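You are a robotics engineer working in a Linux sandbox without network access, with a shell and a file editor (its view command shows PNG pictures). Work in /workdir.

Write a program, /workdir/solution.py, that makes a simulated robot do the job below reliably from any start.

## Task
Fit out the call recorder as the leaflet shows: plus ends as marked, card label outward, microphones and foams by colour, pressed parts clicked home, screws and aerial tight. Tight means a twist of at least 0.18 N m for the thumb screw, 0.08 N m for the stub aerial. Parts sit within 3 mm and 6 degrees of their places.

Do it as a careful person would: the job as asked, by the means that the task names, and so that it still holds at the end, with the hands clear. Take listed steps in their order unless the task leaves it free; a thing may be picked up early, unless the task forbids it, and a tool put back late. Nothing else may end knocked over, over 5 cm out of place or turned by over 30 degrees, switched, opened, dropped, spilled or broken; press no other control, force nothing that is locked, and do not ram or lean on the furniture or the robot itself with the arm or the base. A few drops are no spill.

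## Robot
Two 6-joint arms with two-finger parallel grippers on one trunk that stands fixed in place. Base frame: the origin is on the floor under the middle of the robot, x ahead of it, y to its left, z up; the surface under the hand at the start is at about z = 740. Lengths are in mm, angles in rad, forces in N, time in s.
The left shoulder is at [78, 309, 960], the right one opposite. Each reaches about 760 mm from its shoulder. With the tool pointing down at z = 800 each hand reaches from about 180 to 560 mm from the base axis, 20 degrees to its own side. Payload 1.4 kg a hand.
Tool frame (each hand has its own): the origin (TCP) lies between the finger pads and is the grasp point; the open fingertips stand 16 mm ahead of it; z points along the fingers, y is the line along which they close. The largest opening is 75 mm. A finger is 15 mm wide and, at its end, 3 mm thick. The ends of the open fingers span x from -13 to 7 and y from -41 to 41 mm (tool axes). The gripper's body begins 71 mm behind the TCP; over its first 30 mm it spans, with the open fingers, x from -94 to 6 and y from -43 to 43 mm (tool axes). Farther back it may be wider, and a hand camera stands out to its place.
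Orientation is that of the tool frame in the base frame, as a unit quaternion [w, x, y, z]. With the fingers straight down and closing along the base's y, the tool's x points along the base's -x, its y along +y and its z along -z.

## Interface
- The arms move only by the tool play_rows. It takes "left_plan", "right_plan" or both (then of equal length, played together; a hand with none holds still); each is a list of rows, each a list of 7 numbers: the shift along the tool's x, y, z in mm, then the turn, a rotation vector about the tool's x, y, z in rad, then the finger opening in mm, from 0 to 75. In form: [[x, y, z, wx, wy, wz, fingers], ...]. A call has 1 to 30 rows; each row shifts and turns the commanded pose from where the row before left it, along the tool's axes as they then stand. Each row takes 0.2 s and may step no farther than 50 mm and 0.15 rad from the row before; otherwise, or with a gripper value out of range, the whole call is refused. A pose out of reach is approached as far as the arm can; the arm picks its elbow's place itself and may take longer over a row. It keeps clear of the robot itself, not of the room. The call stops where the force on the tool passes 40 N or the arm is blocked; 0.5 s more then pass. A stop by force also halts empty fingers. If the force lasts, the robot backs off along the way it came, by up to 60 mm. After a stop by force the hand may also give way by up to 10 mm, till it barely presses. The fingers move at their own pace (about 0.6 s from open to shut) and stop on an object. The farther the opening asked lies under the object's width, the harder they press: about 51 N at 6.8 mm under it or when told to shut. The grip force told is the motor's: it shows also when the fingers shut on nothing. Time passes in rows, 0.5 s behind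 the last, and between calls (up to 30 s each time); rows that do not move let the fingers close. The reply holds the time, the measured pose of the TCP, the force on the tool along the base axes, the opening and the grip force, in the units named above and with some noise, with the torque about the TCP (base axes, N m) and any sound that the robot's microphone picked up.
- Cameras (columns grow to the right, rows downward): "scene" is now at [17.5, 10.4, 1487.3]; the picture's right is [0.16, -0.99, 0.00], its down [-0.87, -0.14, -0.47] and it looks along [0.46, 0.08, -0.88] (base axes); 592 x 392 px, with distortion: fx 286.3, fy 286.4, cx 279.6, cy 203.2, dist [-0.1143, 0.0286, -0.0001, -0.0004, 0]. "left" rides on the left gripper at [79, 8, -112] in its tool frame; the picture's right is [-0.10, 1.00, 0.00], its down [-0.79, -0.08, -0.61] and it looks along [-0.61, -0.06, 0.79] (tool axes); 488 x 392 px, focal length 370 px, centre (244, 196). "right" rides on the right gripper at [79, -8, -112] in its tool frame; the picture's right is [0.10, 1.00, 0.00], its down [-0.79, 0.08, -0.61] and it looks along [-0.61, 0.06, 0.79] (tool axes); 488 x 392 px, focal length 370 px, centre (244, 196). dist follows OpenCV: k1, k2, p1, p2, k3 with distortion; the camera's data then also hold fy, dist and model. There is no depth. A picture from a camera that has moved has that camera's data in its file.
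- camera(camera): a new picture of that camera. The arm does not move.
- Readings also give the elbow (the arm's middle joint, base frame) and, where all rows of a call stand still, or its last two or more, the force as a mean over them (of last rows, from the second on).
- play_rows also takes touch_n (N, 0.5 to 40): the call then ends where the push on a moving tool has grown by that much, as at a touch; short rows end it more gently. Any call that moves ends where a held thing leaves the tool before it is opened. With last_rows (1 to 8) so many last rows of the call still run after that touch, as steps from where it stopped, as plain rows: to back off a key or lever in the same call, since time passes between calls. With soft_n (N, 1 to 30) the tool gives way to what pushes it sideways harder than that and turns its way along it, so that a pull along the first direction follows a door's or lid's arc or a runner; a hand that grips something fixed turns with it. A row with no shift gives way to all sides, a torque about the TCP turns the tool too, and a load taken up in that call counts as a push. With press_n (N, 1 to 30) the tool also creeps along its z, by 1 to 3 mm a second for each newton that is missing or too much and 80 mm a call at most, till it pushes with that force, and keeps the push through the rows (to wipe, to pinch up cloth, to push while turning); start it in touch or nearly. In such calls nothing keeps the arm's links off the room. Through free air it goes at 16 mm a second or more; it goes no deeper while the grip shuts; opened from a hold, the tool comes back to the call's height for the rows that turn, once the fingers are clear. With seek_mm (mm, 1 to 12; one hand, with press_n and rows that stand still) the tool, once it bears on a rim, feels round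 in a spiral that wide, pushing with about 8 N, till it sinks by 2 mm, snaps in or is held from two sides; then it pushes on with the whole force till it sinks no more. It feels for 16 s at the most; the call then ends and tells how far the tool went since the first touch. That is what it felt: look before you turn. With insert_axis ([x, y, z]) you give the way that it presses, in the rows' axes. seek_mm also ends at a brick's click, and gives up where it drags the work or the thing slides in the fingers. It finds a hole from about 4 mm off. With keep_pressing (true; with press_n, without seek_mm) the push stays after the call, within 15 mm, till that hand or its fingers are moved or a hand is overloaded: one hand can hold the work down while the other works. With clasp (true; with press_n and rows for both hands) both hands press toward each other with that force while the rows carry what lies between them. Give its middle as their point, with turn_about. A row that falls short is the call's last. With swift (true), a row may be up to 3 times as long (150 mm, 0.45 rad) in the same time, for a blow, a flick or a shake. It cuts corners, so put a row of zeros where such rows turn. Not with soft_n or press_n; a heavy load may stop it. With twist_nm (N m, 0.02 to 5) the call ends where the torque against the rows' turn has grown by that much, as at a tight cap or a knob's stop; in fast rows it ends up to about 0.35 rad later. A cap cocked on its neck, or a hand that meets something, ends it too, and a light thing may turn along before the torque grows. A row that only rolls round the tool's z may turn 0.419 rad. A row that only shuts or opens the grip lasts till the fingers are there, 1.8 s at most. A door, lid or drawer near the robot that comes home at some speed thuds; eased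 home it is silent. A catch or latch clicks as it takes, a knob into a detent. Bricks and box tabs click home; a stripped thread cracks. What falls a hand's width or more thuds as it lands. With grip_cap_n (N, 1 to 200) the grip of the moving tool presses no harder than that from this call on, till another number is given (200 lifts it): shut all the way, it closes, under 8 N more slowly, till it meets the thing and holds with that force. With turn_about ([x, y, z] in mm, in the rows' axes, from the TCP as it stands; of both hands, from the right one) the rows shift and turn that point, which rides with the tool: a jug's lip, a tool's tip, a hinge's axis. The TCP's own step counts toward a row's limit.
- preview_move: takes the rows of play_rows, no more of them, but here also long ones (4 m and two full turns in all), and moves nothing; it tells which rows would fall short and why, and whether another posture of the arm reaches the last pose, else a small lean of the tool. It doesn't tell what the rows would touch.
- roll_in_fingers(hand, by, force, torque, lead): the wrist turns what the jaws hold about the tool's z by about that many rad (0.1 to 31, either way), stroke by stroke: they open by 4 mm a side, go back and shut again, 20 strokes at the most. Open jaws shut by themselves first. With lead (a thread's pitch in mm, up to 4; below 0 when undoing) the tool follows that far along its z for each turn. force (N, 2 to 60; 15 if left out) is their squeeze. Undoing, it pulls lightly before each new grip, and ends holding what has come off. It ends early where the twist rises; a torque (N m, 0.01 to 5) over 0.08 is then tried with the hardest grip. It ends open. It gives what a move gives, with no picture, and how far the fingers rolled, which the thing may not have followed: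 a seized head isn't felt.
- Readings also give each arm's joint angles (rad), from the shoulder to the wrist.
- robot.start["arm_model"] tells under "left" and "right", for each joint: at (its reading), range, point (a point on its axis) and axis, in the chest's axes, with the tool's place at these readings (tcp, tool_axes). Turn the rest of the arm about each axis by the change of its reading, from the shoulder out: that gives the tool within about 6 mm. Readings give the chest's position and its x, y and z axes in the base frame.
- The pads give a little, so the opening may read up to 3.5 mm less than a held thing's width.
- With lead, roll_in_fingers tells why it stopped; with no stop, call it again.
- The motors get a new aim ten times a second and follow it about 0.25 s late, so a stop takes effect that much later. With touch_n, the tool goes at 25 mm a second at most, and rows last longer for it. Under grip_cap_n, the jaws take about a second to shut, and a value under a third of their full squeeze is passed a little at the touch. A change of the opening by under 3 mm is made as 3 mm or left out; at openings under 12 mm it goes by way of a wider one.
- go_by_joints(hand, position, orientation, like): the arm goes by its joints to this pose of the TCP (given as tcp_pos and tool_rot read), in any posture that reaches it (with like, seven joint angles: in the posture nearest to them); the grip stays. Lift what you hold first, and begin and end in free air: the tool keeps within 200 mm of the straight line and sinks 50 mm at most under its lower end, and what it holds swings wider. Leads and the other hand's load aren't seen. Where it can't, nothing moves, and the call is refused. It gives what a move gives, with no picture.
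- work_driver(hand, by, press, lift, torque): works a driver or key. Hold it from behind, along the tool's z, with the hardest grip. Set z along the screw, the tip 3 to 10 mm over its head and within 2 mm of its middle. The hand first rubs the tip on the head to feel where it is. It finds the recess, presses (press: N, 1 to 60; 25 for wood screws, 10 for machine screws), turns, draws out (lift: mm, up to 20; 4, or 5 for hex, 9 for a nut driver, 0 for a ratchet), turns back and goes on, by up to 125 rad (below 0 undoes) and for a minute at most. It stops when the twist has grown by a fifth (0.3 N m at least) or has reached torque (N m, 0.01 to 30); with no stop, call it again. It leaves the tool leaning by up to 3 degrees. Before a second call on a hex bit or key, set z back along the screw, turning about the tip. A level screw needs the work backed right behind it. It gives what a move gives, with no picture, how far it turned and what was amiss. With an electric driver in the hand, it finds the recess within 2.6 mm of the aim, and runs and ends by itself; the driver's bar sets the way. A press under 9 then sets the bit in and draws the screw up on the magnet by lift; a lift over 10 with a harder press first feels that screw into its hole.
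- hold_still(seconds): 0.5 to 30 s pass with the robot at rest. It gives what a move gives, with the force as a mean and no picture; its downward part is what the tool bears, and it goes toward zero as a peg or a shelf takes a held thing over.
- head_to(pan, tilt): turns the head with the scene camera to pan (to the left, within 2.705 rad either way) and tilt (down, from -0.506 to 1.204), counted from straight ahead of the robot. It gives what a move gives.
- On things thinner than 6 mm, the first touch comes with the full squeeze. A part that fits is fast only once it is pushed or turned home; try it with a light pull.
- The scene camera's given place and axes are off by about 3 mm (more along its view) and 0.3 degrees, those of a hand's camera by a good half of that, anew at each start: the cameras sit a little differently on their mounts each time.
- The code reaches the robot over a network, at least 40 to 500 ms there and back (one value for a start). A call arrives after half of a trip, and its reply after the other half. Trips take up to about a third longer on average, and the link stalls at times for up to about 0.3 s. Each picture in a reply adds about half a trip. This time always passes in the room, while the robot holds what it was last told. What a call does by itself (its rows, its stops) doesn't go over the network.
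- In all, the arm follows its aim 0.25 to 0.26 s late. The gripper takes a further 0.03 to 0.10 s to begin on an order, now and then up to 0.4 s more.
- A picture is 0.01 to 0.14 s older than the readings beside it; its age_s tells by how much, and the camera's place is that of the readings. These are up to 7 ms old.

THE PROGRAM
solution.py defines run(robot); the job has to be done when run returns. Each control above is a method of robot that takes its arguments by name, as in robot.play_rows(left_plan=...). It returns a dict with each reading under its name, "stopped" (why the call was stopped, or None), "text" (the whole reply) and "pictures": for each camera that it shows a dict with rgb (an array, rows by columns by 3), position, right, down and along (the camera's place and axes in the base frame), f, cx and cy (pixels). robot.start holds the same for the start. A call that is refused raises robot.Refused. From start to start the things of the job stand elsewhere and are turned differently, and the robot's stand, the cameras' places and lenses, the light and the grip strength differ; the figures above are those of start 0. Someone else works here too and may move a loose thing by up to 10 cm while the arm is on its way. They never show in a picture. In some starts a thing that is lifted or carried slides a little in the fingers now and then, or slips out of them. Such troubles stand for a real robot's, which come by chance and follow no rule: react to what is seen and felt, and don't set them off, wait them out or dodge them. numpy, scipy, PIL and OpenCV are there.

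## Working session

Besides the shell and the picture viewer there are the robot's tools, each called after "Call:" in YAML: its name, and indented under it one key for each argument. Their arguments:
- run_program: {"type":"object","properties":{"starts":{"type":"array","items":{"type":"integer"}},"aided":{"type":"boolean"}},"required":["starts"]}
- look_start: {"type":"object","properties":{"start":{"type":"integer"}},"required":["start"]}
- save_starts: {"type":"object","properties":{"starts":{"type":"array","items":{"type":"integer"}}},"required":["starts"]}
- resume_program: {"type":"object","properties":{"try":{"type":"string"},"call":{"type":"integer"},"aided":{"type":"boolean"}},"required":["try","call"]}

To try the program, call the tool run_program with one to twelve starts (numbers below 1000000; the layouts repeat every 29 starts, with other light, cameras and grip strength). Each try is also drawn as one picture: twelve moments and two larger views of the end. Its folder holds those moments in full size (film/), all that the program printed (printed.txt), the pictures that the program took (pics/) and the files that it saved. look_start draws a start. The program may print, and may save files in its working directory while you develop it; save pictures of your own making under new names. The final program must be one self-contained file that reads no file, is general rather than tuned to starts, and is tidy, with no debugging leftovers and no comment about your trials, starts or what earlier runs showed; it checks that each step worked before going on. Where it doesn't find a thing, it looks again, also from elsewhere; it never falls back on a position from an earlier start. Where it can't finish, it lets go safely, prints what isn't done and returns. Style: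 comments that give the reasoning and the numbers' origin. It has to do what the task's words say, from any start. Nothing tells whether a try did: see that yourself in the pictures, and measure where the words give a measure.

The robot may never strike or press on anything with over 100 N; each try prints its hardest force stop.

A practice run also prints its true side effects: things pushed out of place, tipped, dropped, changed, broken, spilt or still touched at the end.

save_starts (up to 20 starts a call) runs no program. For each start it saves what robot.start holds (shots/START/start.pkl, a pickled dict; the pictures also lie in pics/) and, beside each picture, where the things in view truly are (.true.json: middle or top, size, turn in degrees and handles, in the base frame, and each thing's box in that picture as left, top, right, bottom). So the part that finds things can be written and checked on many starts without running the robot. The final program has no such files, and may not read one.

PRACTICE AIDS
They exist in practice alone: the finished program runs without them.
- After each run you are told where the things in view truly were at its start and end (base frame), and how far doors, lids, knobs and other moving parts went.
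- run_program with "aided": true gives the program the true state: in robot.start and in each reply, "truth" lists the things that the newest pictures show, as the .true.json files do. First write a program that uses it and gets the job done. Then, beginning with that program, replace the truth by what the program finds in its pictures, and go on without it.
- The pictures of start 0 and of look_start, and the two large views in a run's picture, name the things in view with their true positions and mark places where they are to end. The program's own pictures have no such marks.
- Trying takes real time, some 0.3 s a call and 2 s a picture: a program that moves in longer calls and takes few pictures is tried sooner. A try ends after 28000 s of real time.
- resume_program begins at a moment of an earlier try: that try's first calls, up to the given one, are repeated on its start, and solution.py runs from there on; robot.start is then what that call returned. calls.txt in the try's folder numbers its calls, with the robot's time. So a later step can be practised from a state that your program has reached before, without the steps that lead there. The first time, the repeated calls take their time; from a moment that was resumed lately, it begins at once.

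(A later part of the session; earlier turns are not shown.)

```bash
cd /workdir; for s in 30 45 38 34; do echo "== $s"; grep "!!\|=====\|check \|relay\|case to\|drag" runs/021_start$s/log.txt | sed 's/np.float64//g' | cut -c1-150 | head -70; done
```

```text
== 30
[34 87] case to [310.   0.] 1.57 right 45 [-0.08  0.25 -0.97] []
[58 133] ===== cell cell 2 left 2.6 [-0.03  0.02 -1.  ] [401.0, 369.0, 753.0] yaw 142.0 tilt 0
[92 193] check cell 2 True 4 True [0.41 1.28 0.03] [308.0, -54.0, 762.0] yaw 89.0 tilt 1 [311.0, 3.0, 764.0] yaw 90.0 tilt 0
[92 193] ===== cell cell 1 left 2.8 [ 0.03 -0.07 -1.  ] [349.0, 271.0, 753.0] yaw 112.0 tilt 0
[125 242] check cell 1 True 4 True [0.2  1.24 0.01] [354.0, -54.0, 762.0] yaw 89.0 tilt 0 [310.0, 3.0, 764.0] yaw 90.0 tilt 0
[125 242] ===== cell cell 3 left 2.7 [ 0.05 -0.11 -0.99] [472.0, 404.0, 758.0] yaw 110.0 tilt 12
[161 296] check cell 3 True 4 True [0.28 2.05 0.05] [308.0, 13.0, 763.0] yaw 90.0 tilt 4 [310.0, 5.0, 764.0] yaw 90.0 tilt 0
[161 296] ===== cell cell 4 left 5.4 [ 0.64 -0.07 -0.76] [613.0, -18.0, 753.0] yaw 174.0 tilt 0
[164 304] !! Trying again: the cell 4 is not where it was
[171 313] ===== cell cell 4 left 5.0 [ 0.48 -0.06 -0.87] [559.0, 7.0, 753.0] yaw 173.0 tilt 25
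[187 334] !! Trying again: stopped in row 9 (left hand): the held thing left the tool; the commanded pose is now the measured one
[193 344] ===== cell cell 4 left 5.0 [ 0.48 -0.06 -0.88] [557.0, 7.0, 753.0] yaw 172.0 tilt 18
[222 384] check cell 4 False 0 True [1.42 9.3  0.01] [354.0, 13.0, 769.0] yaw 90.0 tilt 19 [310.0, 6.0, 764.0] yaw 90.0 tilt 0
[241 411] check cell 4 True 2 True [0.51 2.15 0.02] [354.0, 13.0, 762.0] yaw 89.0 tilt 19 [310.0, 6.0, 764.0] yaw 90.0 tilt 0
[241 411] ===== card card left 2.3 [ 0.01 -0.   -1.  ] [484.0, 351.0, 765.0] yaw -88.0 tilt 0
[273 462] check card True 4 True [ 1.03 -0.61  0.01] [356.0, 72.0, 762.0] yaw 90.0 tilt 1 [310.0, 6.0, 764.0] yaw 90.0 tilt 0
[273 462] ===== drier drier left 2.3 [-0.    0.01 -1.  ] [492.0, 211.0, 764.0] yaw 74.0 tilt 0
[304 503] check drier True 1 True [2.12 0.17 0.04] [307.0, 72.0, 761.0] yaw 66.0 tilt 0 [310.0, 6.0, 764.0] yaw 90.0 tilt 0
[304 503] relay lid left 13.0 [480.   0. 734.] [0. 0. 1.]
[329 540] ===== lid lid left 2.4 [ 0.01 -0.26 -0.97] [476.0, 1.0, 760.0] yaw 90.0 tilt 0
[365 592] check lid True 1 True [0.61 0.71 0.01] [331.0, 6.0, 782.0] yaw 90.0 tilt 0 [310.0, 6.0, 764.0] yaw 90.0 tilt 0
[365 592] ===== thumb screw screw 1 right 2.3 [-0. -0. -1.] [435.0, -328.0, 770.0] yaw -65.0 tilt 0
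[398 646] check screw 1 False 0 True [1.02 5.94 0.01] [331.0, -97.0, 791.0] yaw -20.0 tilt 0 [310.0, 5.0, 764.0] yaw 90.0 tilt 0
[511 917] !! Trying again: stopped in row 30 (right hand): the held thing left the tool; the commanded pose is now the measured one
[548 988] check screw 1 True 2 True [1.08 1.86 0.01] [330.0, -97.0, 785.0] yaw 77.0 tilt 0 [310.0, 5.0, 764.0] yaw 90.0 tilt 0
[548 988] ===== thumb screw screw 2 right 2.6 [ 0.14 -0.24 -0.96] [460.0, -383.0, 770.0] yaw -65.0 tilt 0
[575 1026] check screw 2 False 0 True [0.23 6.33 0.  ] [332.0, 107.0, 791.0] yaw 34.0 tilt 0 [310.0, 5.0, 764.0] yaw 90.0 tilt 0
[668 1262] !! Trying again: stopped in row 24 (left hand): the held thing left the tool; the commanded pose is now the measured one
[709 1348] check screw 2 True 2 True [1.18 1.94 0.01] [331.0, 107.0, 785.0] yaw 122.0 tilt 0 [310.0, 5.0, 764.0] yaw 90.0 tilt 0
[709 1348] ===== aerial aerial right 3.3 [-0.  0. -1.] [510.0, -343.0, 804.0] yaw -65.0 tilt 0
[749 1414] check aerial False 0 True [0.81 4.58 0.01] [250.0, 6.0, 818.0] yaw -106.0 tilt 0 [310.0, 5.0, 764.0] yaw 90.0 tilt 0
[808 1548] check aerial True 2 True [0.35 0.67 0.01] [250.0, 6.0, 815.0] yaw -104.0 tilt 0 [310.0, 5.0, 764.0] yaw 90.0 tilt 0
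[808 1548] ===== red microphone red microphone right 8.4 [ 0.4   0.51 -0.76] [636.0, -117.0, 750.0] yaw -36.0 tilt 94
[881 1647] check red microphone False 0 True [0.25 0.98 0.03] [249.0, -79.0, 802.0] yaw -77.0 tilt 0 [310.0, 5.0, 764.0] yaw 90.0 tilt 0
[904 1684] check red microphone True 2 True [1.01 1.35 0.04] [249.0, -79.0, 801.0] yaw -77.0 tilt 0 [310.0, 5.0, 764.0] yaw 90.0 tilt 0
[904 1684] relay yellow microphone right 12.9 [ 480.   -112.52  752.25] [ 0.    1.   -0.07]
[929 1728] ===== yellow microphone yellow microphone left 6.1 [-0.   -0.47 -0.88] [473.0, -83.0, 750.0] yaw 25.0 tilt 94
[973 1798] check yellow microphone False 0 True [0.41 2.08 0.01] [250.0, 91.0, 802.0] yaw 86.0 tilt 0 [310.0, 5.0, 764.0] yaw 90.0 tilt 0
[996 1833] check yellow microphone True 2 True [0.03 0.15 0.02] [250.0, 91.0, 801.0] yaw 87.0 tilt 0 [310.0, 5.0, 764.0] yaw 90.0 tilt 0
[996 1833] ===== red foam red foam right 2.3 [ 0.01  0.   -1.  ] [382.0, -220.0, 790.0] yaw -65.0 tilt 0
[1028 1884] check red foam False 0 False [ 2.6  -1.43  0.  ] [353.0, -327.0, 16.0] yaw 80.0 tilt 90 [310.0, 5.0, 764.0] yaw 90.0 tilt 0
[1179 2226] !! Trying again: no red foam or no case is to be seen
[1183 2230] !! Trying again: no red foam or no case is to be seen
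[1187 2233] !! Trying again: no red foam or no case is to be seen
[1191 2237] !! Trying again: no red foam or no case is to be seen
[1195 2241] !! Trying again: no red foam or no case is to be seen
[1199 2245] !! Trying again: no red foam or no case is to be seen
[1203 2249] !! Trying again: no red foam or no case is to be seen
[1207 2252] !! Trying again: no red foam or no case is to be seen
[1211 2256] !! Trying again: no red foam or no case is to be seen
[1215 2260] !! Trying again: no red foam or no case is to be seen
[1219 2264] !! Trying again: no red foam or no case is to be seen
[1223 2268] !! Trying again: no red foam or no case is to be seen
[1227 2272] !! Trying again: no red foam or no case is to be seen
[1231 2275] !! Trying again: no red foam or no case is to be seen
[1235 2279] !! Trying again: no red foam or no case is to be seen
[1239 2283] !! Trying again: no red foam or no case is to be seen
[1243 2287] !! Trying again: no red foam or no case is to be seen
[1247 2291] !! Trying again: no red foam or no case is to be seen
[1251 2294] !! Trying again: no red foam or no case is to be seen
[1255 2298] !! Trying again: no red foam or no case is to be seen
[1259 2302] !! Trying again: no red foam or no case is to be seen
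[1263 2306] !! Trying again: no red foam or no case is to be seen
[1268 2314] !! Not fitted: red foam, yellow foam
== 45
[33 100] case to [350.  75.] 3.14 right 2.8 [-0.    0.26 -0.97] []
[48 134] !! Trying again: there is no way for the arm
[63 167] ===== cell cell 2 left 2.7 [ 0.02 -0.07 -1.  ] [406.0, 303.0, 753.0] yaw -73.0 tilt 0
[69 191] !! Trying again: the cell 2 is not where it was
[75 202] ===== cell cell 1 left 2.9 [ 0.05 -0.25 -0.97] [387.0, -57.0, 753.0] yaw -79.0 tilt 0
[107 264] check cell 1 True 4 True [0.26 1.33 0.02] [313.0, 170.0, 763.0] yaw -90.0 tilt 3 [311.0, 113.0, 764.0] yaw -90.0 tilt 0
[107 264] ===== cell cell 3 left 4.5 [-0.02 -0.   -1.  ] [481.0, 451.0, 753.0] yaw -169.0 tilt 0
[137 323] check cell 3 True 4 True [0.54 0.93 0.01] [267.0, 170.0, 762.0] yaw -90.0 tilt 1 [311.0, 113.0, 764.0] yaw -90.0 tilt 0
[137 323] ===== cell cell 2 left 4.6 [ 0.26  0.04 -0.97] [435.0, 368.0, 753.0] yaw -84.0 tilt 23
[170 386] check cell 2 True 4 True [1.21 2.01 0.02] [313.0, 106.0, 763.0] yaw -90.0 tilt 40 [311.0, 114.0, 764.0] yaw -90.0 tilt 0
[170 386] relay cell 4 left 8.7 [302.99 -97.01 752.71] [ 0.71  0.71 -0.  ]
[197 442] ===== cell cell 4 left 2.5 [ 0.01  0.01 -1.  ] [321.0, -81.0, 753.0] yaw 45.0 tilt 0
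[210 471] !! Trying again: stopped in row 9 (left hand): the held thing left the tool; the commanded pose is now the measured one
[216 482] ===== cell cell 4 left 2.7 [-0.01 -0.01 -1.  ] [316.0, -75.0, 753.0] yaw 46.0 tilt 1
[247 540] check cell 4 True 4 True [1.27 1.86 0.01] [266.0, 107.0, 762.0] yaw -90.0 tilt 1 [310.0, 114.0, 764.0] yaw -90.0 tilt 0
[247 540] ===== card card left 2.4 [-0.01  0.   -1.  ] [485.0, 371.0, 765.0] yaw -92.0 tilt 0
[275 591] !! Trying again: the card stuck 10 mm over its place
[293 620] !! Trying again: the card stuck 9 mm over its place
[315 655] !! Trying again: the card stuck 9 mm over its place
[336 688] !! Trying again: the card stuck 9 mm over its place
[353 716] !! Trying again: the card stuck 9 mm over its place
[378 755] !! Trying again: the card stuck 10 mm over its place
[394 781] !! Trying again: the card stuck 9 mm over its place
[410 806] !! Trying again: the card stuck 10 mm over its place
[431 840] !! Trying again: the card stuck 9 mm over its place
[449 868] !! Trying again: the card stuck 10 mm over its place
[475 910] !! Trying again: the card stuck 9 mm over its place
[494 940] !! Trying again: the card stuck 10 mm over its place
[510 966] !! Trying again: the card stuck 10 mm over its place
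[530 998] !! Trying again: the card stuck 9 mm over its place
[561 1048] check card False 1 True [1.27 2.68 0.02] [265.0, 49.0, 768.0] yaw -90.0 tilt 6 [310.0, 114.0, 764.0] yaw -90.0 tilt 0
[586 1089] check card True 3 True [ 1.44 -0.86  0.05] [265.0, 49.0, 763.0] yaw -90.0 tilt 5 [310.0, 114.0, 764.0] yaw -90.0 tilt 0
[586 1089] ===== drier drier left 2.6 [ 0. -0. -1.] [573.0, 298.0, 764.0] yaw 158.0 tilt 0
[629 1160] check drier True 1 True [ 0.17 -2.53  0.02] [313.0, 48.0, 761.0] yaw 129.0 tilt 0 [310.0, 114.0, 764.0] yaw -90.0 tilt 0
[632 1171] drag lid left -0.91 [-65.05  65.05   0.  ] [ 0.76 -0.2  -0.62] [0.43 0.87 0.25] [ 35.02 -35.02  12.51] [723.0, 128.0, 760.0] yaw 99.0 tilt 
[636 1182]  dragging [ 35.45 -34.54  13.49] [-0.8, -0.2, 2.4]
[637 1183]  dragging [ 34.07 -33.98  12.18] [-1.3, 0.0, 5.2]
[638 1189]  dragging [-31.4   37.63  11.01] [4.0, -4.2, 7.2]
[643 1197] dragged True [-66.31  61.84   0.41] [653.0, 200.0, 760.0] yaw 101.0 tilt 0
[646 1202] relay lid left 13.0 [520.  40. 734.] [0. 0. 1.]
[677 1259] ===== lid lid left 2.7 [ 0.26 -0.   -0.97] [525.0, 36.0, 760.0] yaw 0.0 tilt 0
[727 1347] check lid True 1 True [ 0.89 -0.52  0.01] [290.0, 114.0, 782.0] yaw -90.0 tilt 0 [311.0, 114.0, 764.0] yaw -90.0 tilt 0
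[727 1347] ===== thumb screw screw 2 right 3.1 [ 0.13 -0.48 -0.87] [470.0, -310.0, 770.0] yaw -92.0 tilt 0
[763 1416] check screw 2 False 0 True [1.62 7.76 0.  ] [289.0, 215.0, 791.0] yaw 44.0 tilt 0 [310.0, 113.0, 764.0] yaw -90.0 tilt 0
[875 1717] !! Trying again: stopped in row 29 (left hand): the held thing left the tool; the commanded pose is now the measured one
[902 1772] check screw 2 True 2 True [0.96 2.57 0.01] [289.0, 216.0, 785.0] yaw 148.0 tilt 0 [310.0, 114.0, 764.0] yaw -90.0 tilt 0
[902 1772] relay screw 1 right 7.7 [303.81 -63.81 752.76] [ 0.71 -0.71 -0.  ]
[930 1834] ===== thumb screw screw 1 right 4.4 [-0.3   0.3  -0.91] [319.0, -84.0, 753.0] yaw 45.0 tilt 90
[963 1891] check screw 1 False 0 True [2.02 4.68 0.07] [289.0, 11.0, 791.0] yaw -90.0 tilt 0 [310.0, 113.0, 764.0] yaw -90.0 tilt 0
[1066 2176] check screw 1 True 2 True [ 0.68 -0.21  0.01] [289.0, 11.0, 785.0] yaw 12.0 tilt 0 [310.0, 113.0, 764.0] yaw -90.0 tilt 0
[1066 2176] ===== aerial aerial right 2.9 [ 0. -0. -1.] [530.0, -358.0, 804.0] yaw -92.0 tilt 0
[1123 2281] check aerial False 0 True [0.09 3.   0.  ] [370.0, 113.0, 818.0] yaw -9.0 tilt 0 [310.0, 113.0, 764.0] yaw -90.0 tilt 0
[1199 2475] check aerial True 2 True [0.19 0.29 0.  ] [370.0, 113.0, 815.0] yaw 0.0 tilt 0 [310.0, 113.0, 764.0] yaw -90.0 tilt 0
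[1199 2475] relay red microphone right 10.9 [360.   -47.48 752.25] [-0.   -1.   -0.07]
[1228 2544] ===== red microphone red microphone right 5.2 [-0.    0.62 -0.78] [355.0, -84.0, 750.0] yaw -26.0 tilt 94
[1291 2652] check red microphone False 0 True [1.3  2.72 0.02] [370.0, 198.0, 802.0] yaw 166.0 tilt 0 [310.0, 113.0, 764.0] yaw -90.0 tilt 0
[1318 2707] check red microphone True 2 True [0.68 1.06 0.01] [370.0, 198.0, 801.0] yaw 166.0 tilt 0 [310.0, 113.0, 764.0] yaw -90.0 tilt 0
[1318 2707] ===== yellow microphone yellow microphone right 3.0 [ 0. -0. -1.] [532.0, -253.0, 790.0] yaw -92.0 tilt 0
[1357 2785] check yellow microphone True 4 True [0.17 0.32 0.  ] [370.0, 28.0, 801.0] yaw 118.0 tilt 0 [310.0, 113.0, 764.0] yaw -90.0 tilt 0
[1357 2785] ===== red foam red foam right 2.9 [ 0.51 -0.03 -0.86] [471.0, -190.0, 790.0] yaw -92.0 tilt 0
[1371 2810] !! Trying again: stopped in row 1 (right hand): the held thing left the tool; the commanded pose is now the measured one
[1408 2872] check red foam False 0 False [ 1.37 -9.89  0.02] [367.0, 206.0, 845.0] yaw -25.0 tilt 26 [310.0, 113.0, 764.0] yaw -90.0 tilt 0
[1413 2889] ===== red foam red foam left 2.3 [-0.05 -0.14 -0.99] [367.0, 206.0, 845.0] yaw -25.0 tilt 26
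[1416 2896] !! Trying again: the red foam is not where it was
[1421 2904] ===== red foam red foam left 2.3 [ 0.13 -0.26 -0.96] [367.0, 206.0, 845.0] yaw -25.0 tilt 26
[1424 2914] !! Trying again: the red foam is not where it was
[1429 2924] ===== red foam red foam left 2.8 [ 0.17 -0.38 -0.91] [367.0, 206.0, 845.0] yaw -25.0 tilt 26
[1446 2957] !! Trying again: stopped in row 1 (left hand): the held thing left the tool; the commanded pose is now the measured one
[1467 2992] check red foam False 0 False [ 2.87 -3.15  0.  ] [319.0, 208.0, 801.0] yaw 133.0 tilt 90 [310.0, 113.0, 764.0] yaw -90.0 tilt 0
[1476 3013] ===== red foam red foam left 2.3 [-0.01 -0.02 -1.  ] [319.0, 208.0, 801.0] yaw 133.0 tilt 90
== 38
[29 65] case to [310.  25.] 1.57 right 45 [ 0.26 -0.03 -0.97] []
[56 116] ===== cell cell 4 left 3.0 [-0.01 -0.01 -1.  ] [419.0, 251.0, 762.0] yaw -138.0 tilt 0
[89 175] check cell 4 True 4 True [0.39 1.63 0.03] [320.0, -34.0, 762.0] yaw 89.0 tilt 1 [323.0, 23.0, 764.0] yaw 90.0 tilt 0
[89 175] ===== cell cell 2 left 4.6 [ 0.26 -0.04 -0.97] [580.0, 124.0, 753.0] yaw -95.0 tilt 0
[126 228] check cell 2 True 4 True [0.12 0.93 0.01] [366.0, -33.0, 762.0] yaw 90.0 tilt 22 [322.0, 24.0, 764.0] yaw 90.0 tilt 0
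[126 228] relay cell 3 left 8.2 [462.99 -17.01 752.71] [ 0.71  0.71 -0.  ]
[153 272] ===== cell cell 3 left 2.5 [ 0.02  0.02 -1.  ] [484.0, -4.0, 753.0] yaw 45.0 tilt 0
[186 321] check cell 3 True 4 True [0.16 1.65 0.01] [319.0, 32.0, 762.0] yaw 90.0 tilt 1 [321.0, 24.0, 764.0] yaw 90.0 tilt 0
[191 329] drag cell 1 left -0.43 [-96.59  25.88   0.  ] [ 0.82 -0.29 -0.5 ] [ 0.34  0.94 -0.  ] [31.68 -8.49  7.17] [729.0, 69.0, 753.0] yaw 55.0 tilt
[196 338]  dragging [30.04 -8.32  8.08] [0.6, -1.4, -0.4]
[197 339]  dragging [29.97 -8.29  7.97] [-2.6, 1.0, 2.5]
[198 345]  dragging [-60.1   24.86  14.36] [3.5, -0.6, 1.6]
[203 351] dragged True [-66.96  21.66  -1.11] [668.0, 88.0, 753.0] yaw 60.0 tilt 180
[209 372] ===== cell cell 1 left 7.1 [ 0.43 -0.25 -0.87] [668.0, 88.0, 753.0] yaw 60.0 tilt 180
[249 439] check cell 1 True 4 True [0.33 1.89 0.02] [365.0, 32.0, 762.0] yaw 90.0 tilt 150 [321.0, 25.0, 764.0] yaw 90.0 tilt 0
[249 439] ===== card card left 2.6 [-0.1  0.  -1. ] [444.0, 400.0, 765.0] yaw -112.0 tilt 0
[358 576] !! Trying again: the card did not find its way in
[460 695] !! Trying again: the card stuck 8 mm over its place
[547 797] check card True 4 True [4.69 3.98 0.03] [367.0, 92.0, 762.0] yaw 90.0 tilt 3 [321.0, 25.0, 764.0] yaw 90.0 tilt 0
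[547 797] ===== drier drier left 2.3 [ 0.    0.01 -1.  ] [408.0, 330.0, 764.0] yaw 166.0 tilt 0
[585 853] check drier True 1 True [ 0.82 -0.63  0.01] [318.0, 91.0, 761.0] yaw -10.0 tilt 0 [321.0, 25.0, 764.0] yaw 90.0 tilt 0
[585 853] relay lid left 14.0 [560. 120. 734.] [0. 0. 1.]
[588 859] !! Trying again: the lid is not where it was
[600 882] relay lid left 14.4 [560.  80. 734.] [0. 0. 1.]
[630 926] relay lid left 8.5 [560.  80. 734.] [0. 0. 1.]
[654 960] ===== lid lid left 2.8 [ 0.18 -0.18 -0.97] [564.0, 78.0, 760.0] yaw 135.0 tilt 0
[659 967] !! Trying again: there is no room for the hand
[662 970] relay lid left 9.3 [560.  80. 734.] [0. 0. 1.]
[687 1005] ===== lid lid left 2.8 [ 0.26 -0.   -0.96] [563.0, 77.0, 760.0] yaw 180.0 tilt 0
[692 1011] !! Trying again: there is no room for the hand
[695 1014] relay lid left 9.5 [560. 120. 734.] [0. 0. 1.]
[720 1048] ===== lid lid left 2.7 [ 0.19  0.18 -0.97] [565.0, 112.0, 760.0] yaw -136.0 tilt 0
[723 1052] !! Trying again: there is no room for the hand
[726 1056] relay lid left 9.5 [560. 120. 734.] [0. 0. 1.]
[749 1092] ===== lid lid left 2.9 [ 0.   -0.25 -0.97] [565.0, 119.0, 760.0] yaw 90.0 tilt 0
[752 1096] !! Trying again: there is no room for the hand
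[755 1099] relay lid left 11.5 [560. 160. 734.] [0. 0. 1.]
[781 1139] ===== lid lid left 4.2 [ 0.19  0.18 -0.97] [563.0, 153.0, 760.0] yaw -135.0 tilt 0
[818 1189] check lid True 1 True [0.39 0.4  0.  ] [342.0, 25.0, 782.0] yaw 90.0 tilt 0 [321.0, 25.0, 764.0] yaw 90.0 tilt 0
[818 1189] ===== thumb screw screw 2 right 4.7 [-0.1  -0.4  -0.91] [371.0, -271.0, 753.0] yaw -120.0 tilt 90
[858 1248] check screw 2 False 0 True [6.   0.92 0.02] [336.0, -85.0, 798.0] yaw 177.0 tilt 90 [321.0, 25.0, 764.0] yaw 90.0 tilt 0
[884 1302] !! Trying again: the fingers shut to 0.0 mm on the screw 2
[890 1310] ===== thumb screw screw 2 right 5.4 [ 0.42 -0.01 -0.91] [368.0, -144.0, 753.0] yaw -91.0 tilt 90
[921 1364] check screw 2 False 0 True [0.21 5.89 0.01] [342.0, -77.0, 791.0] yaw 150.0 tilt 0 [321.0, 25.0, 764.0] yaw 90.0 tilt 0
[1015 1596] !! Trying again: stopped in row 25 (right hand): the held thing left the tool; the commanded pose is now the measured one
[1045 1643] check screw 2 True 2 True [0.95 2.27 0.01] [342.0, -77.0, 785.0] yaw -107.0 tilt 0 [321.0, 25.0, 764.0] yaw 90.0 tilt 0
[1045 1643] ===== thumb screw screw 1 right 8.0 [-0.42 -0.04 -0.91] [281.0, -156.0, 753.0] yaw -146.0 tilt 90
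[1146 1770] check screw 1 False 0 True [ 3.5  -1.82  0.08] [354.0, 139.0, 797.0] yaw -56.0 tilt 90 [321.0, 26.0, 764.0] yaw 90.0 tilt 0
[1205 1907] !! Trying again: the fingers shut to 28.5 mm on the screw 1
[1226 1935] !! Trying again: the fingers shut to 28.5 mm on the screw 1
[1248 1969] !! Trying again: the fingers shut to 28.5 mm on the screw 1
[1271 2010] !! Trying again: the fingers shut to 28.5 mm on the screw 1
[1304 2080] !! Trying again: the fingers shut to 28.5 mm on the screw 1
[1327 2110] !! Trying again: the fingers shut to 28.5 mm on the screw 1
[1350 2149] !! Trying again: the fingers shut to 28.5 mm on the screw 1
[1375 2198] !! Trying again: the fingers shut to 28.5 mm on the screw 1
[1399 2239] !! Trying again: the fingers shut to 28.5 mm on the screw 1
[1421 2268] !! Trying again: the fingers shut to 28.5 mm on the screw 1
[1446 2318] !! Trying again: the fingers shut to 28.5 mm on the screw 1
[1478 2379] !! Trying again: the fingers shut to 28.5 mm on the screw 1
[1503 2428] !! Trying again: the fingers shut to 28.5 mm on the screw 1
[1526 2460] !! Trying again: the fingers shut to 28.5 mm on the screw 1
[1563 2530] !! Trying again: the fingers shut to 28.5 mm on the screw 1
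[1569 2540] !! Trying again: a row fell short
[1593 2588] !! Trying again: the fingers shut to 28.5 mm on the screw 1
[1617 2636] !! Trying again: the fingers shut to 28.5 mm on the screw 1
[1638 2666] !! Trying again: the fingers shut to 28.5 mm on the screw 1
[1659 2703] !! Trying again: the fingers shut to 28.5 mm on the screw 1
[1680 2737] !! Trying again: the fingers shut to 28.5 mm on the screw 1
[1713 2808] !! Trying again: the fingers shut to 28.5 mm on the screw 1
== 34
[36 82] case to [350. -75.] -1.57 left 45 [ 0.57  0.3  -0.77] ['cell 4']
[36 82] relay cell 4 left 4.3 [302.99 102.99 752.71] [ 0.71  0.71 -0.  ]
[62 129] case to [350. -75.] -1.57 left 45 [ 0.57  0.3  -0.77] []
[91 177] ===== cell cell 4 left 2.5 [ 0.02  0.02 -1.  ] [323.0, 119.0, 753.0] yaw 45.0 tilt 0
[127 237] check cell 4 True 4 True [1.51 2.14 0.02] [356.0, -19.0, 762.0] yaw -90.0 tilt 1 [354.0, -76.0, 764.0] yaw -90.0 tilt 0
[127 237] ===== cell cell 3 left 2.6 [-0.01  0.01 -1.  ] [525.0, 326.0, 762.0] yaw -47.0 tilt 17
[163 289] check cell 3 True 4 True [0.36 0.29 0.02] [310.0, -19.0, 763.0] yaw -90.0 tilt 23 [354.0, -76.0, 764.0] yaw -90.0 tilt 0
[163 289] ===== cell cell 2 left 2.8 [-0.  0. -1.] [395.0, 102.0, 753.0] yaw -84.0 tilt 0
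[207 350] check cell 2 True 4 True [0.59 0.26 0.01] [356.0, -83.0, 762.0] yaw -89.0 tilt 1 [354.0, -76.0, 764.0] yaw -90.0 tilt 0
[207 350] ===== cell cell 1 left 2.8 [ 0.06 -0.1  -0.99] [341.0, 329.0, 753.0] yaw -57.0 tilt 0
[224 377] !! Trying again: stopped in row 9 (left hand): the held thing left the tool; the commanded pose is now the measured one
[230 386] ===== cell cell 1 left 2.7 [-0.01  0.01 -1.  ] [277.0, 287.0, 753.0] yaw -60.0 tilt 9
[270 440] check cell 1 True 4 True [0.55 1.21 0.02] [310.0, -83.0, 763.0] yaw -90.0 tilt 10 [354.0, -75.0, 764.0] yaw -90.0 tilt 0
[270 440] ===== card card left 2.7 [-0.01 -0.26 -0.97] [542.0, 392.0, 765.0] yaw -92.0 tilt 0
[297 481] !! Trying again: the card stuck 10 mm over its place
[314 502] !! Trying again: the card stuck 10 mm over its place
[340 533] !! Trying again: the card stuck 10 mm over its place
[355 551] !! Trying again: the card stuck 10 mm over its place
[373 573] !! Trying again: the card stuck 10 mm over its place
[389 593] !! Trying again: the card stuck 10 mm over its place
[411 620] !! Trying again: the card stuck 10 mm over its place
[428 640] !! Trying again: the card stuck 10 mm over its place
[452 667] !! Trying again: the card stuck 10 mm over its place
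[472 691] !! Trying again: the card stuck 10 mm over its place
[496 719] !! Trying again: the card stuck 10 mm over its place
[518 746] !! Trying again: the card stuck 10 mm over its place
[534 765] !! Trying again: the card stuck 10 mm over its place
[556 791] !! Trying again: the card stuck 10 mm over its place
[587 829] !! Trying again: the card stuck 10 mm over its place
[589 832] !! Trying again: stopped in row 6 (left hand): the held thing left the tool; the commanded pose is now the measured one
[622 886] check card False 1 True [ 2.13 -0.41  0.04] [308.0, -144.0, 764.0] yaw -91.0 tilt 53 [354.0, -76.0, 764.0] yaw -90.0 tilt 0
[646 917] check card True 2 True [ 2.18 -0.87  0.03] [308.0, -144.0, 764.0] yaw -91.0 tilt 53 [354.0, -76.0, 764.0] yaw -90.0 tilt 0
[646 917] ===== drier drier left 2.5 [ 0.05 -0.24 -0.97] [475.0, 329.0, 755.0] yaw -108.0 tilt 0
[690 984] check drier True 1 True [2.18 1.04 0.03] [356.0, -142.0, 761.0] yaw -109.0 tilt 0 [354.0, -76.0, 764.0] yaw -90.0 tilt 0
[690 984] relay lid left 11.2 [360. 200. 734.] [0. 0. 1.]
[714 1025] ===== lid lid left 2.7 [-0.01 -0.   -1.  ] [367.0, 199.0, 760.0] yaw 90.0 tilt 0
[755 1088] check lid True 1 True [0.89 1.16 0.01] [333.0, -76.0, 783.0] yaw -90.0 tilt 0 [354.0, -76.0, 764.0] yaw -90.0 tilt 0
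[755 1088] ===== thumb screw screw 2 right 2.3 [-0.   -0.01 -1.  ] [477.0, -243.0, 770.0] yaw -104.0 tilt 0
[800 1154] check screw 2 False 0 True [0.96 4.93 0.02] [332.0, 26.0, 791.0] yaw -49.0 tilt 0 [354.0, -76.0, 764.0] yaw -90.0 tilt 0
[888 1371] check screw 2 True 2 True [0.31 0.15 0.  ] [332.0, 26.0, 785.0] yaw 110.0 tilt 0 [354.0, -76.0, 764.0] yaw -90.0 tilt 0
[888 1371] relay screw 1 right 11.4 [343.81 103.81 752.76] [ 0.71  0.71 -0.  ]
[924 1430] ===== thumb screw screw 1 left 3.9 [-0.4  -0.4  -0.82] [392.0, 139.0, 753.0] yaw -45.0 tilt 90
[958 1484] check screw 1 False 0 True [ 7.27 -7.48  0.01] [332.0, -172.0, 809.0] yaw 156.0 tilt 180 [354.0, -76.0, 764.0] yaw -90.0 tilt 0
[958 1484] ===== thumb screw screw 1 right 3.2 [-0.01  0.01 -1.  ] [332.0, -172.0, 809.0] yaw 156.0 tilt 180
[992 1536] check screw 1 False 0 True [ 9.23 -2.11  0.02] [329.0, -183.0, 809.0] yaw -176.0 tilt 180 [354.0, -76.0, 764.0] yaw -90.0 tilt 0
[992 1536] ===== thumb screw screw 1 right 2.5 [ 0.01  0.01 -1.  ] [329.0, -183.0, 809.0] yaw -176.0 tilt 180
[1027 1586] check screw 1 False 0 True [ 7.35 -2.7   0.01] [329.0, -179.0, 809.0] yaw -88.0 tilt 180 [354.0, -76.0, 764.0] yaw -90.0 tilt 0
[1027 1586] ===== thumb screw screw 1 right 2.6 [-0.  0. -1.] [329.0, -179.0, 809.0] yaw -88.0 tilt 180
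[1067 1641] check screw 1 False 0 True [ 8.64 -2.96  0.01] [327.0, -181.0, 809.0] yaw 2.0 tilt 180 [354.0, -76.0, 764.0] yaw -90.0 tilt 0
[1067 1641] ===== thumb screw screw 1 right 2.6 [-0.01  0.   -1.  ] [327.0, -181.0, 809.0] yaw 2.0 tilt 180
[1080 1660] !! Trying again: the fingers did not get round the screw 1
[1084 1666] ===== thumb screw screw 1 right 3.3 [-0.01 -0.02 -1.  ] [327.0, -181.0, 809.0] yaw 2.0 tilt 180
[1114 1706] check screw 1 False 0 True [ 8.19 -2.18  0.02] [328.0, -180.0, 809.0] yaw -13.0 tilt 180 [354.0, -76.0, 764.0] yaw -90.0 tilt 0
[1114 1706] ===== thumb screw screw 1 right 2.5 [-0.01  0.01 -1.  ] [328.0, -180.0, 809.0] yaw -13.0 tilt 180
[1131 1732] !! Trying again: the fingers did not get round the screw 1
[1135 1737] ===== thumb screw screw 1 right 3.3 [-0.01 -0.01 -1.  ] [328.0, -180.0, 808.0] yaw -13.0 tilt 180
[1163 1774] check screw 1 False 0 True [ 8.77 -3.38  0.02] [327.0, -180.0, 808.0] yaw -13.0 tilt 180 [354.0, -76.0, 764.0] yaw -90.0 tilt 0
[1163 1774] ===== thumb screw screw 1 right 2.7 [-0.    0.01 -1.  ] [327.0, -180.0, 808.0] yaw -13.0 tilt 180
[1199 1822] check screw 1 False 0 True [ 7.05 -2.63  0.02] [329.0, -180.0, 808.0] yaw 39.0 tilt 180 [354.0, -76.0, 764.0] yaw -90.0 tilt 0
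[1199 1822] ===== thumb screw screw 1 right 2.6 [ 0.    0.01 -1.  ] [329.0, -180.0, 808.0] yaw 39.0 tilt 180
[1236 1871] check screw 1 False 0 True [ 4.78 -2.99  0.03] [332.0, -179.0, 808.0] yaw 70.0 tilt 180 [354.0, -76.0, 764.0] yaw -90.0 tilt 0
[1319 2070] !! Trying again: the fingers shut to 0.0 mm on the screw 1
[1325 2078] ===== thumb screw screw 1 right 5.0 [-0.01 -0.14 -0.99] [339.0, -262.0, 753.0] yaw 0.0 tilt 90
[1362 2132] check screw 1 False 0 True [1.35 3.46 0.02] [334.0, -176.0, 791.0] yaw -66.0 tilt 0 [354.0, -74.0, 764.0] yaw -90.0 tilt 0
[1456 2368] !! Trying again: stopped in row 5 (right hand): the held thing left the tool; the commanded pose is now the measured one
[1484 2416] check screw 1 True 2 True [0.79 1.11 0.01] [333.0, -176.0, 785.0] yaw 28.0 tilt 0 [354.0, -74.0, 764.0] yaw -90.0 tilt 0
[1484 2416] ===== aerial aerial right 2.7 [-0. -0. -1.] [526.0, -302.0, 804.0] yaw -104.0 tilt 0
[1517 2460] check aerial False 0 True [0.25 3.85 0.  ] [414.0, -74.0, 818.0] yaw -20.0 tilt 0 [354.0, -74.0, 764.0] yaw -90.0 tilt 0
[1574 2587] check aerial True 2 True [0.2  0.47 0.  ] [414.0, -74.0, 815.0] yaw -23.0 tilt 0 [354.0, -74.0, 764.0] yaw -90.0 tilt 0
[1577 2595] drag red microphone right -0.25 [-79.67 -46.     0.  ] [ 0.76  0.21 -0.62] [-0.27  0.96 -0.  ] [23.24 13.42  5.25] [721.0, -120.0, 750.0] 
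```

```bash
cd /workdir/dev; cat p7_hands.py
```

```text
from p6_plan import *

# ---------------------------------------------------------------- handling
GRASP = np.array([0, 0, 12.0])      # the point between the pads that is aimed


class Trouble(Exception):
    """A step did not come off; the robot looks again and tries anew."""


class Hands:
    """Looking for things, taking them and putting them down."""

    def __init__(self, robot):
        self.robot = robot
        self.world = World(robot)
        self.planner = Planner(self.world)
        self.glances = []       # (point, direction) of the looks taken so far
        self.trying = None      # (body, tool's pose) while a hand goes for something
        self.grips = {}         # the grip in which each arm last took something
        for arm in self.world.arms:
            arm.resync()

    # ------------------------------------------------------------ moving
    def park(self, arm):
        """Out to the side, where the head's camera sees past the arm; a full hand stays over the table."""
        place = (330, 480 * arm.side, 900) if self.world.held(arm) else (130, 560 * arm.side, 1010)
        q = angles(inv(arm.stand) @ shift(place) @ turn(arm.side * np.arctan2(abs(place[1]) - 300, place[0] - 60) * Z) @ DOWN)
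        if np.abs(arm.q - q)[:3].max() > 0.1:
            self.travel(arm, q, rest=0)

    def go(self, arm, path, rest=2):
        if path is None:
            raise Trouble("there is no way for the arm")
        if not arm.follow(path, rest):
            raise Trouble(arm.reply["stopped"])

    def travel(self, arm, goal, rest=2):
        """Goes through free air. One arm works at a time."""
        if goal is None:
            raise Trouble("it is out of reach")
        self.go(arm, next(filter(None, (self.planner.route(arm, goal, room) for room in (25, 10, 3))), None), rest)
        if rest > 1 and np.abs(arm.q - goal).max() > 0.05:
            log("astray", arm.q - goal)
            if not self.world.held(arm):
                arm.resync()
            self.go(arm, [goal], rest)

    def glide(self, arm, T, step=10.0, rest=2):
        self.go(arm, arm.line(T, step), rest)

    def hover(self, stance, body):
        """Brings the open hand over a stance and makes sure that the body is still there."""
        arm, self.trying = stance.arm, (body, stance.tool)
        self.park(self.world.other(arm))
        arm.grip = 75
        self.travel(arm, arm.solve(stance.raised(HOVER), 0.03))
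        self.look(arm, body)
        if not body.sure:
            raise Trouble(f"the {body.name} is not where it was")

    def rise(self, arm, height=HOVER):
        """Draws the hand straight up, as far as the arm can, and away from the trunk."""
        stance = Stance(arm, None, arm.pose, 0, 0)
        stance.up += X * (8 - Obstacles(TRUNK).clearance(moved(arm.pose, PALM), far=8, table=False)) / 20
        self.go(arm, arm.line(stance.raised(height), 7) or arm.line(stance.raised(height / 2), 7)
                or [arm.q - (0, height / 450, 0, 0, 0, 0)], 0)

    def recover(self):
        """After any trouble: notes what has failed or fallen, and raises the hands clear."""
        self.planner.failed += [self.trying] if self.trying else []
        self.trying = None
        for arm in self.world.arms:
            arm.take(self.robot.hold_still(seconds=0.5))
            body = self.world.held(arm)
            if body and not self.gripping(arm, body):
                self.world.lose(body)
                body = None
            arm.load, arm.bias = Z * (body.kind.weight if body else 0), np.zeros(6)
            if not body and arm.grip < arm.width:
                arm.set_grip(min(arm.width + 10, 75), grip_cap_n=200)
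            if arm.pose[2, 3] < TABLE + 130:
                self.rise(arm)

    # ----------------------------------------------------------- looking
    def survey(self):
        """Searches the whole table with the head's camera for the things that are missing."""
        world = self.world
        for arm in world.arms:
            self.park(arm)
        self.robot.head_to(pan=0.0, tilt=HEAD_TILT)
        view = world.look(world.head)
        for body in world.known([world.leaflet]):
            if body.kind.big:
                world.sight(view, body, enough=0.4)
        world.search(view, [b for b in world.things if not b.known and b is not world.card])
        log("survey", view)
        if world.card.unseen is None and world.board.known:
            # The card is too small for this camera, but its holder is at one end of the board.
            clues = Clues(view, world.items(), 1)
            maps, near = clues.maps(CARD), np.c_[square(5) * 3, np.zeros(25)]
            world.board.local = max((world.board.pose @ turn(a * Z) for a in FLIPS), key=lambda T: clues.weigh(
                CARD, maps, T, apply(T @ HOLDER, CARD.middle) + near)[0].max())
            world.card.put(world.board.pose @ HOLDER, np.r_[1, 1, 0.5, 0.02, 0.02, 0.02], world.board)
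        for body in world.things:
            if body.unseen is None:
                body.unseen = np.ones(len(world.spots), bool)

    def inspect(self, point):
        """Looks at a point from 340 mm with a hand's camera, from a new side each time."""
        world, options = self.world, []
        for arm in [a for a in world.arms if world.held(a)] or world.arms:
            ray = arm.mount[:3, :3] @ unit((0, -0.18, 1))       # the fingers hide the picture's lower half
            radial = turn(np.arctan2(*(point - arm.foot[:3, 3])[1::-1]) * Z)
            obstacles, hand = self.planner.obstacles(), self.planner.riders(arm)
            for tilt in (-0.35, 0, 0.3, 0.6):
                for spin in (0, -0.9, 0.9, -1.7, 1.7):
                    R = radial @ turn(-tilt * Y) @ turn(spin * Z) @ DOWN
                    way = apply(R, ray)
                    q = arm.solve(shift(point - apply(R, arm.mount[:3, 3]) - 340 * way) @ R, 0.15)
                    if q is not None and obstacles.clearance(arm.balls(q, hand), far=41) > 40:
                        stale = sum(max(0.7 - norm(way - w), 0) for p, w in self.glances if norm(p - point) < 60)
                        options.append((2 * way[2] + 2 * stale + 0.15 * norm(q - arm.q), len(options), arm, q, way))
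        if not options:
            raise Trouble("there is no place to look from")
        _, _, arm, q, way = min(options)
        self.glances.append((point, way))
        self.park(world.other(arm))
        if not world.held(arm):
            arm.grip = 75
        self.travel(arm, q)
        view = world.look(arm)
        world.review(view)
        log("inspect", arm.name, point, "doubt:", [b.name for b in world.things if not b.sure], view)

    def locate(self):
        """Makes sure of all things: first where each is thought to be, then where
        it was last, then by the head's camera, and at last all over the table."""
        world, looks, surveys = self.world, {}, 0
        for _ in range(80):
            doubtful = [b for b in world.things if not b.sure and b is not world.leaflet]
            body = next((b for b in doubtful if b.known), None) or next((b for b in doubtful if b.unseen.any()), None)
            if body is None:
                return
            looks[body] = looks.get(body, 0) + 1
            if body.known and looks[body] % 4 == 0:
                world.lose(body)
            elif body.known or (looks[body] == 1 and norm(body.centre) > 100):
                self.inspect(np.r_[body.centre[:2], np.clip(body.centre[2], TABLE, TABLE + 50)])
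            elif surveys < 2:
                surveys += 1
                self.survey()
            else:
                left = np.flatnonzero(body.unseen)
                k = left[np.linalg.norm(world.spots[left] - body.centre, axis=1).argmin()]
                body.unseen[k] = False
                self.inspect(world.spots[k])

    def look(self, arm, *bodies, slid=4.0):
        """Takes a picture, and measures the large things and `bodies` in it. A body that
        should show well and doesn't is in doubt. Returns which of them were found."""
        world = self.world
        view = world.look(arm)
        shares, found = world.shares(view), {}
        for body in world.known([world.leaflet]):
            if body in bodies:
                found[body] = world.sight(view, body, slid if shares[body] > 0.1 and not body.fitted else 0)
                body.sure &= bool(found[body] or body.fitted or body.parent is arm or shares[body] < 0.3)
            elif body.kind.big and shares[body] > 0.05:
                world.sight(view, body, enough=0.45)
        log("look", arm.name, [(b.name, round(found.get(b, -1), 2), round(shares.get(b, -1), 2)) for b in bodies], view)
        return [bool(found.get(b)) for b in bodies]

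    # ------------------------------------------------------------ taking
    def follow_up(self, body, stance):
        """The stance like this one, now that the body's pose is known better."""
        swivels = (0, -0.25, 0.25, -0.5, 0.5) if stance.swivel else (0,)
        stances = self.planner.stances(stance.arm, body, body.pose, stance.grip, self.planner.obstacles([body]),
                                       swivels=swivels, strict=False)
        if not stances:
            raise Trouble("there is no room for the hand")
        return min(stances, key=lambda s: s.cost + 4 * norm(gap(s.tool, stance.tool)[3:]))

    def approach(self, body, stance):
        """Brings the open fingers round a body, looking twice on the way."""
        arm = stance.arm
        self.hover(stance, body)
        stance = self.follow_up(body, stance)
        arm.grip = stance.opening
        if norm(gap(arm.pose, stance.raised(HOVER)) * (1, 1, 1, 60, 60, 60)) > 12:
            self.travel(arm, arm.solve(stance.raised(HOVER), 0.03), rest=1)
        # The hand trails its command by up to 7 mm, so it is trimmed before it has less room than that.
        hand, obstacles = hand_balls(stance.opening), self.planner.obstacles()
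        top = max([h + 7 for h in (14, 21, 28, 35) if obstacles.clearance(moved(stance.raised(h), hand), table=False) < 7] + [14])
        self.glide(arm, stance.raised(max(top, 25)))
        self.look(arm, body)
        body.sure = True
        stance = self.follow_up(body, stance)
        for height in np.linspace(top, 0, 1 + int(np.ceil(top / 15))):
            if height < max(top, 25):
                self.glide(arm, stance.raised(max(height, 1)), 4)
            miss = arm.trim(GRASP, stance.raised(height), (1.8, 3, 0.04, 0.04) if height else (1.5, 1.5, 0.04, 0.04))
            if miss > 2.5:
                log("at grip", height, gap(stance.tool, arm.pose))
                raise Trouble(f"the fingers did not get round the {body.name}")
        log("at grip", top, gap(stance.tool, arm.pose))
        return stance

    def gripping(self, arm, body, width=None):
        """Whether the fingers press on something, if need be of this width. Their pads give by up to 3.5 mm."""
        force = arm.reply[arm.name + "_grip_force"]
        if body.kind.dented:
            return force > 0.6
        return force > 5 and arm.width > 0.4 and (width is None or -5 < arm.width - width < 3)

    def shut(self, body, stance, force=200):
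        # A foam is only dented, with some 2 N, so that its bore stays open.
        arm, width = stance.arm, stance.grip.width
        arm.set_grip(width - 7 if body.kind.dented else 0, grip_cap_n=force)
        log("shut", arm.width, arm.reply[arm.name + "_grip_force"])
        if not self.gripping(arm, body, width):
            body.sure = False
            raise Trouble(f"the fingers shut to {arm.width:.1f} mm on the {body.name}")

    def take(self, body, stance):
        stance = self.approach(body, stance)
        arm = stance.arm
        self.shut(body, stance)
        local = inv(arm.pose) @ body.pose
        if not body.kind.big:
            # The pads have turned and centred it between them.
            due = inv(stance.grip.pose)
            axis = due[:3, 2] if abs(due[1, 2]) > 0.9 else local[:3, 2] * (1, 0, 1)
            pivot = apply(stance.grip.pose, (-1, 0, 9)) * Z
            local = frame(due[:3, 0], axis, apply(local, pivot) * (1, 0, 1)) @ shift(-pivot)
        body.put(arm.pose @ local, self.world.freedom(body, True) * (1.5, 10, 1, 3, 0.6, 1.5), arm)
        self.grips[arm], self.trying = stance.grip, None
        return stance

    def lift(self, stance):
        arm = stance.arm
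        body = self.world.held(arm)
        arm.load, arm.load_at = Z * body.kind.weight, apply(body.local, body.kind.middle)
        self.glide(arm, stance.raised(HOVER), 6, 1)
        log("lifted", gap(stance.raised(HOVER), arm.pose))

    def placing(self, arm, goals):
        """The best stance to put the held body at one of the goals, as it now lies in the hand."""
        body = self.world.held(arm)
        grip, obstacles = Grip(inv(body.local), self.grips[arm].width), self.planner.obstacles([body])
        stances = [s for goal in goals for s in self.planner.stances(arm, body, goal, grip, obstacles, True, strict=False)]
        return min(stances, key=lambda s: s.cost, default=None)

    def relax(self, arm):
        """Takes the lead for a load or a push off the joints, so that the hand doesn't jump when it opens."""
        arm.load = np.zeros(3)
        arm.step([], np.zeros(0))

    def let_go(self, arm, opening, parent=None):
        """Opens, draws back and looks how the body has come to rest."""
        body = self.world.held(arm)
        self.relax(arm)
        pose = body.pose
        arm.set_grip(opening)
        body.put(pose, np.zeros(6), parent)
        self.world.belief.loosen(body.slot, self.world.freedom(body) * 2 + (0, 0, 1.5, 0.01, 0.01, 0))
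        self.draw_back(arm, body)

    def draw_back(self, arm, body):
        self.trying = None
        self.rise(arm)
        arm.grip = 75
        arm.play([arm.aim] * 3)
        body.sure = self.look(arm, *[b for b in (body.parent, body) if b])[-1]

    def set_down(self, arm, goal):
        """Puts the held body on the table."""
        body, stance = self.world.held(arm), self.placing(arm, [goal])
        if stance is None:
            raise Trouble(f"the {body.name} can't be put there")
        there = stance.tool @ body.local
        self.travel(arm, arm.solve(stance.raised(HOVER), 0.03))
        self.look(arm, body)
        stance.tool = there @ inv(body.local)
        self.glide(arm, stance.raised(10), 8, 1)
        self.glide(arm, stance.raised(-1), 3)
        log("down", gap(stance.tool, arm.pose), arm.reply[arm.name + "_force"])
        high = apply(body.pose, body.kind.mesh.points)[:, 2].min() - apply(there, body.kind.mesh.points)[:, 2].min()
        if high > 1:
            arm.dip(apply(body.local, body.kind.middle), high + 1)
        self.let_go(arm, stance.opening)

    def drag(self, body):
        """Draws a body that no grip can take over the table, with the shut fingertips."""
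        plan = self.planner.rake(body)
        if plan:
            self.hover(plan[0], body)
            plan = self.planner.rake(body)
        if plan is None:
            raise Trouble(f"the {body.name} is out of reach")
        stance, way = plan
        arm, before = stance.arm, body.centre
        log("drag", body.name, arm.name, stance.cost, way, stance.tool[:3, 2], stance.tool[:3, 0], apply(stance.tool, FINGERTIP) - before, truth_line(body))
        self.park(self.world.other(arm))
        arm.grip = 0
        self.travel(arm, arm.solve(stance.raised(HOVER)))
        self.glide(arm, stance.raised(8), 8)
        arm.trim(FINGERTIP, stance.raised(8), (2, 3, 0.05, 0.05), 4)
        self.glide(arm, stance.tool, 4, 0)
        # The soft wrist needs a lead both for the push and for the pull, which is about half of push and weight.
        push = min(2 + 2 * body.kind.weight, 8)
        path, arm.load_at = arm.line(shift(way) @ stance.tool, 4), FINGERTIP
        for arm.load, part in ((-Z * push / 2, [arm.q]), (-Z * push, [arm.q]), (unit(way) * (push + body.kind.weight) / 2 - Z * push, path)):
            self.go(arm, part, 1)
            log(" dragging", apply(arm.pose, FINGERTIP) - before, arm.reply[arm.name + "_force"])
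        self.relax(arm)
        body.put(shift(way * 0.7) @ body.pose, self.world.freedom(body) * norm(way) / 4)
        self.draw_back(arm, body)
        log("dragged", body.sure, body.centre - before, truth_line(body))
        body.sure = False       # it may have rolled on, or stayed behind
```

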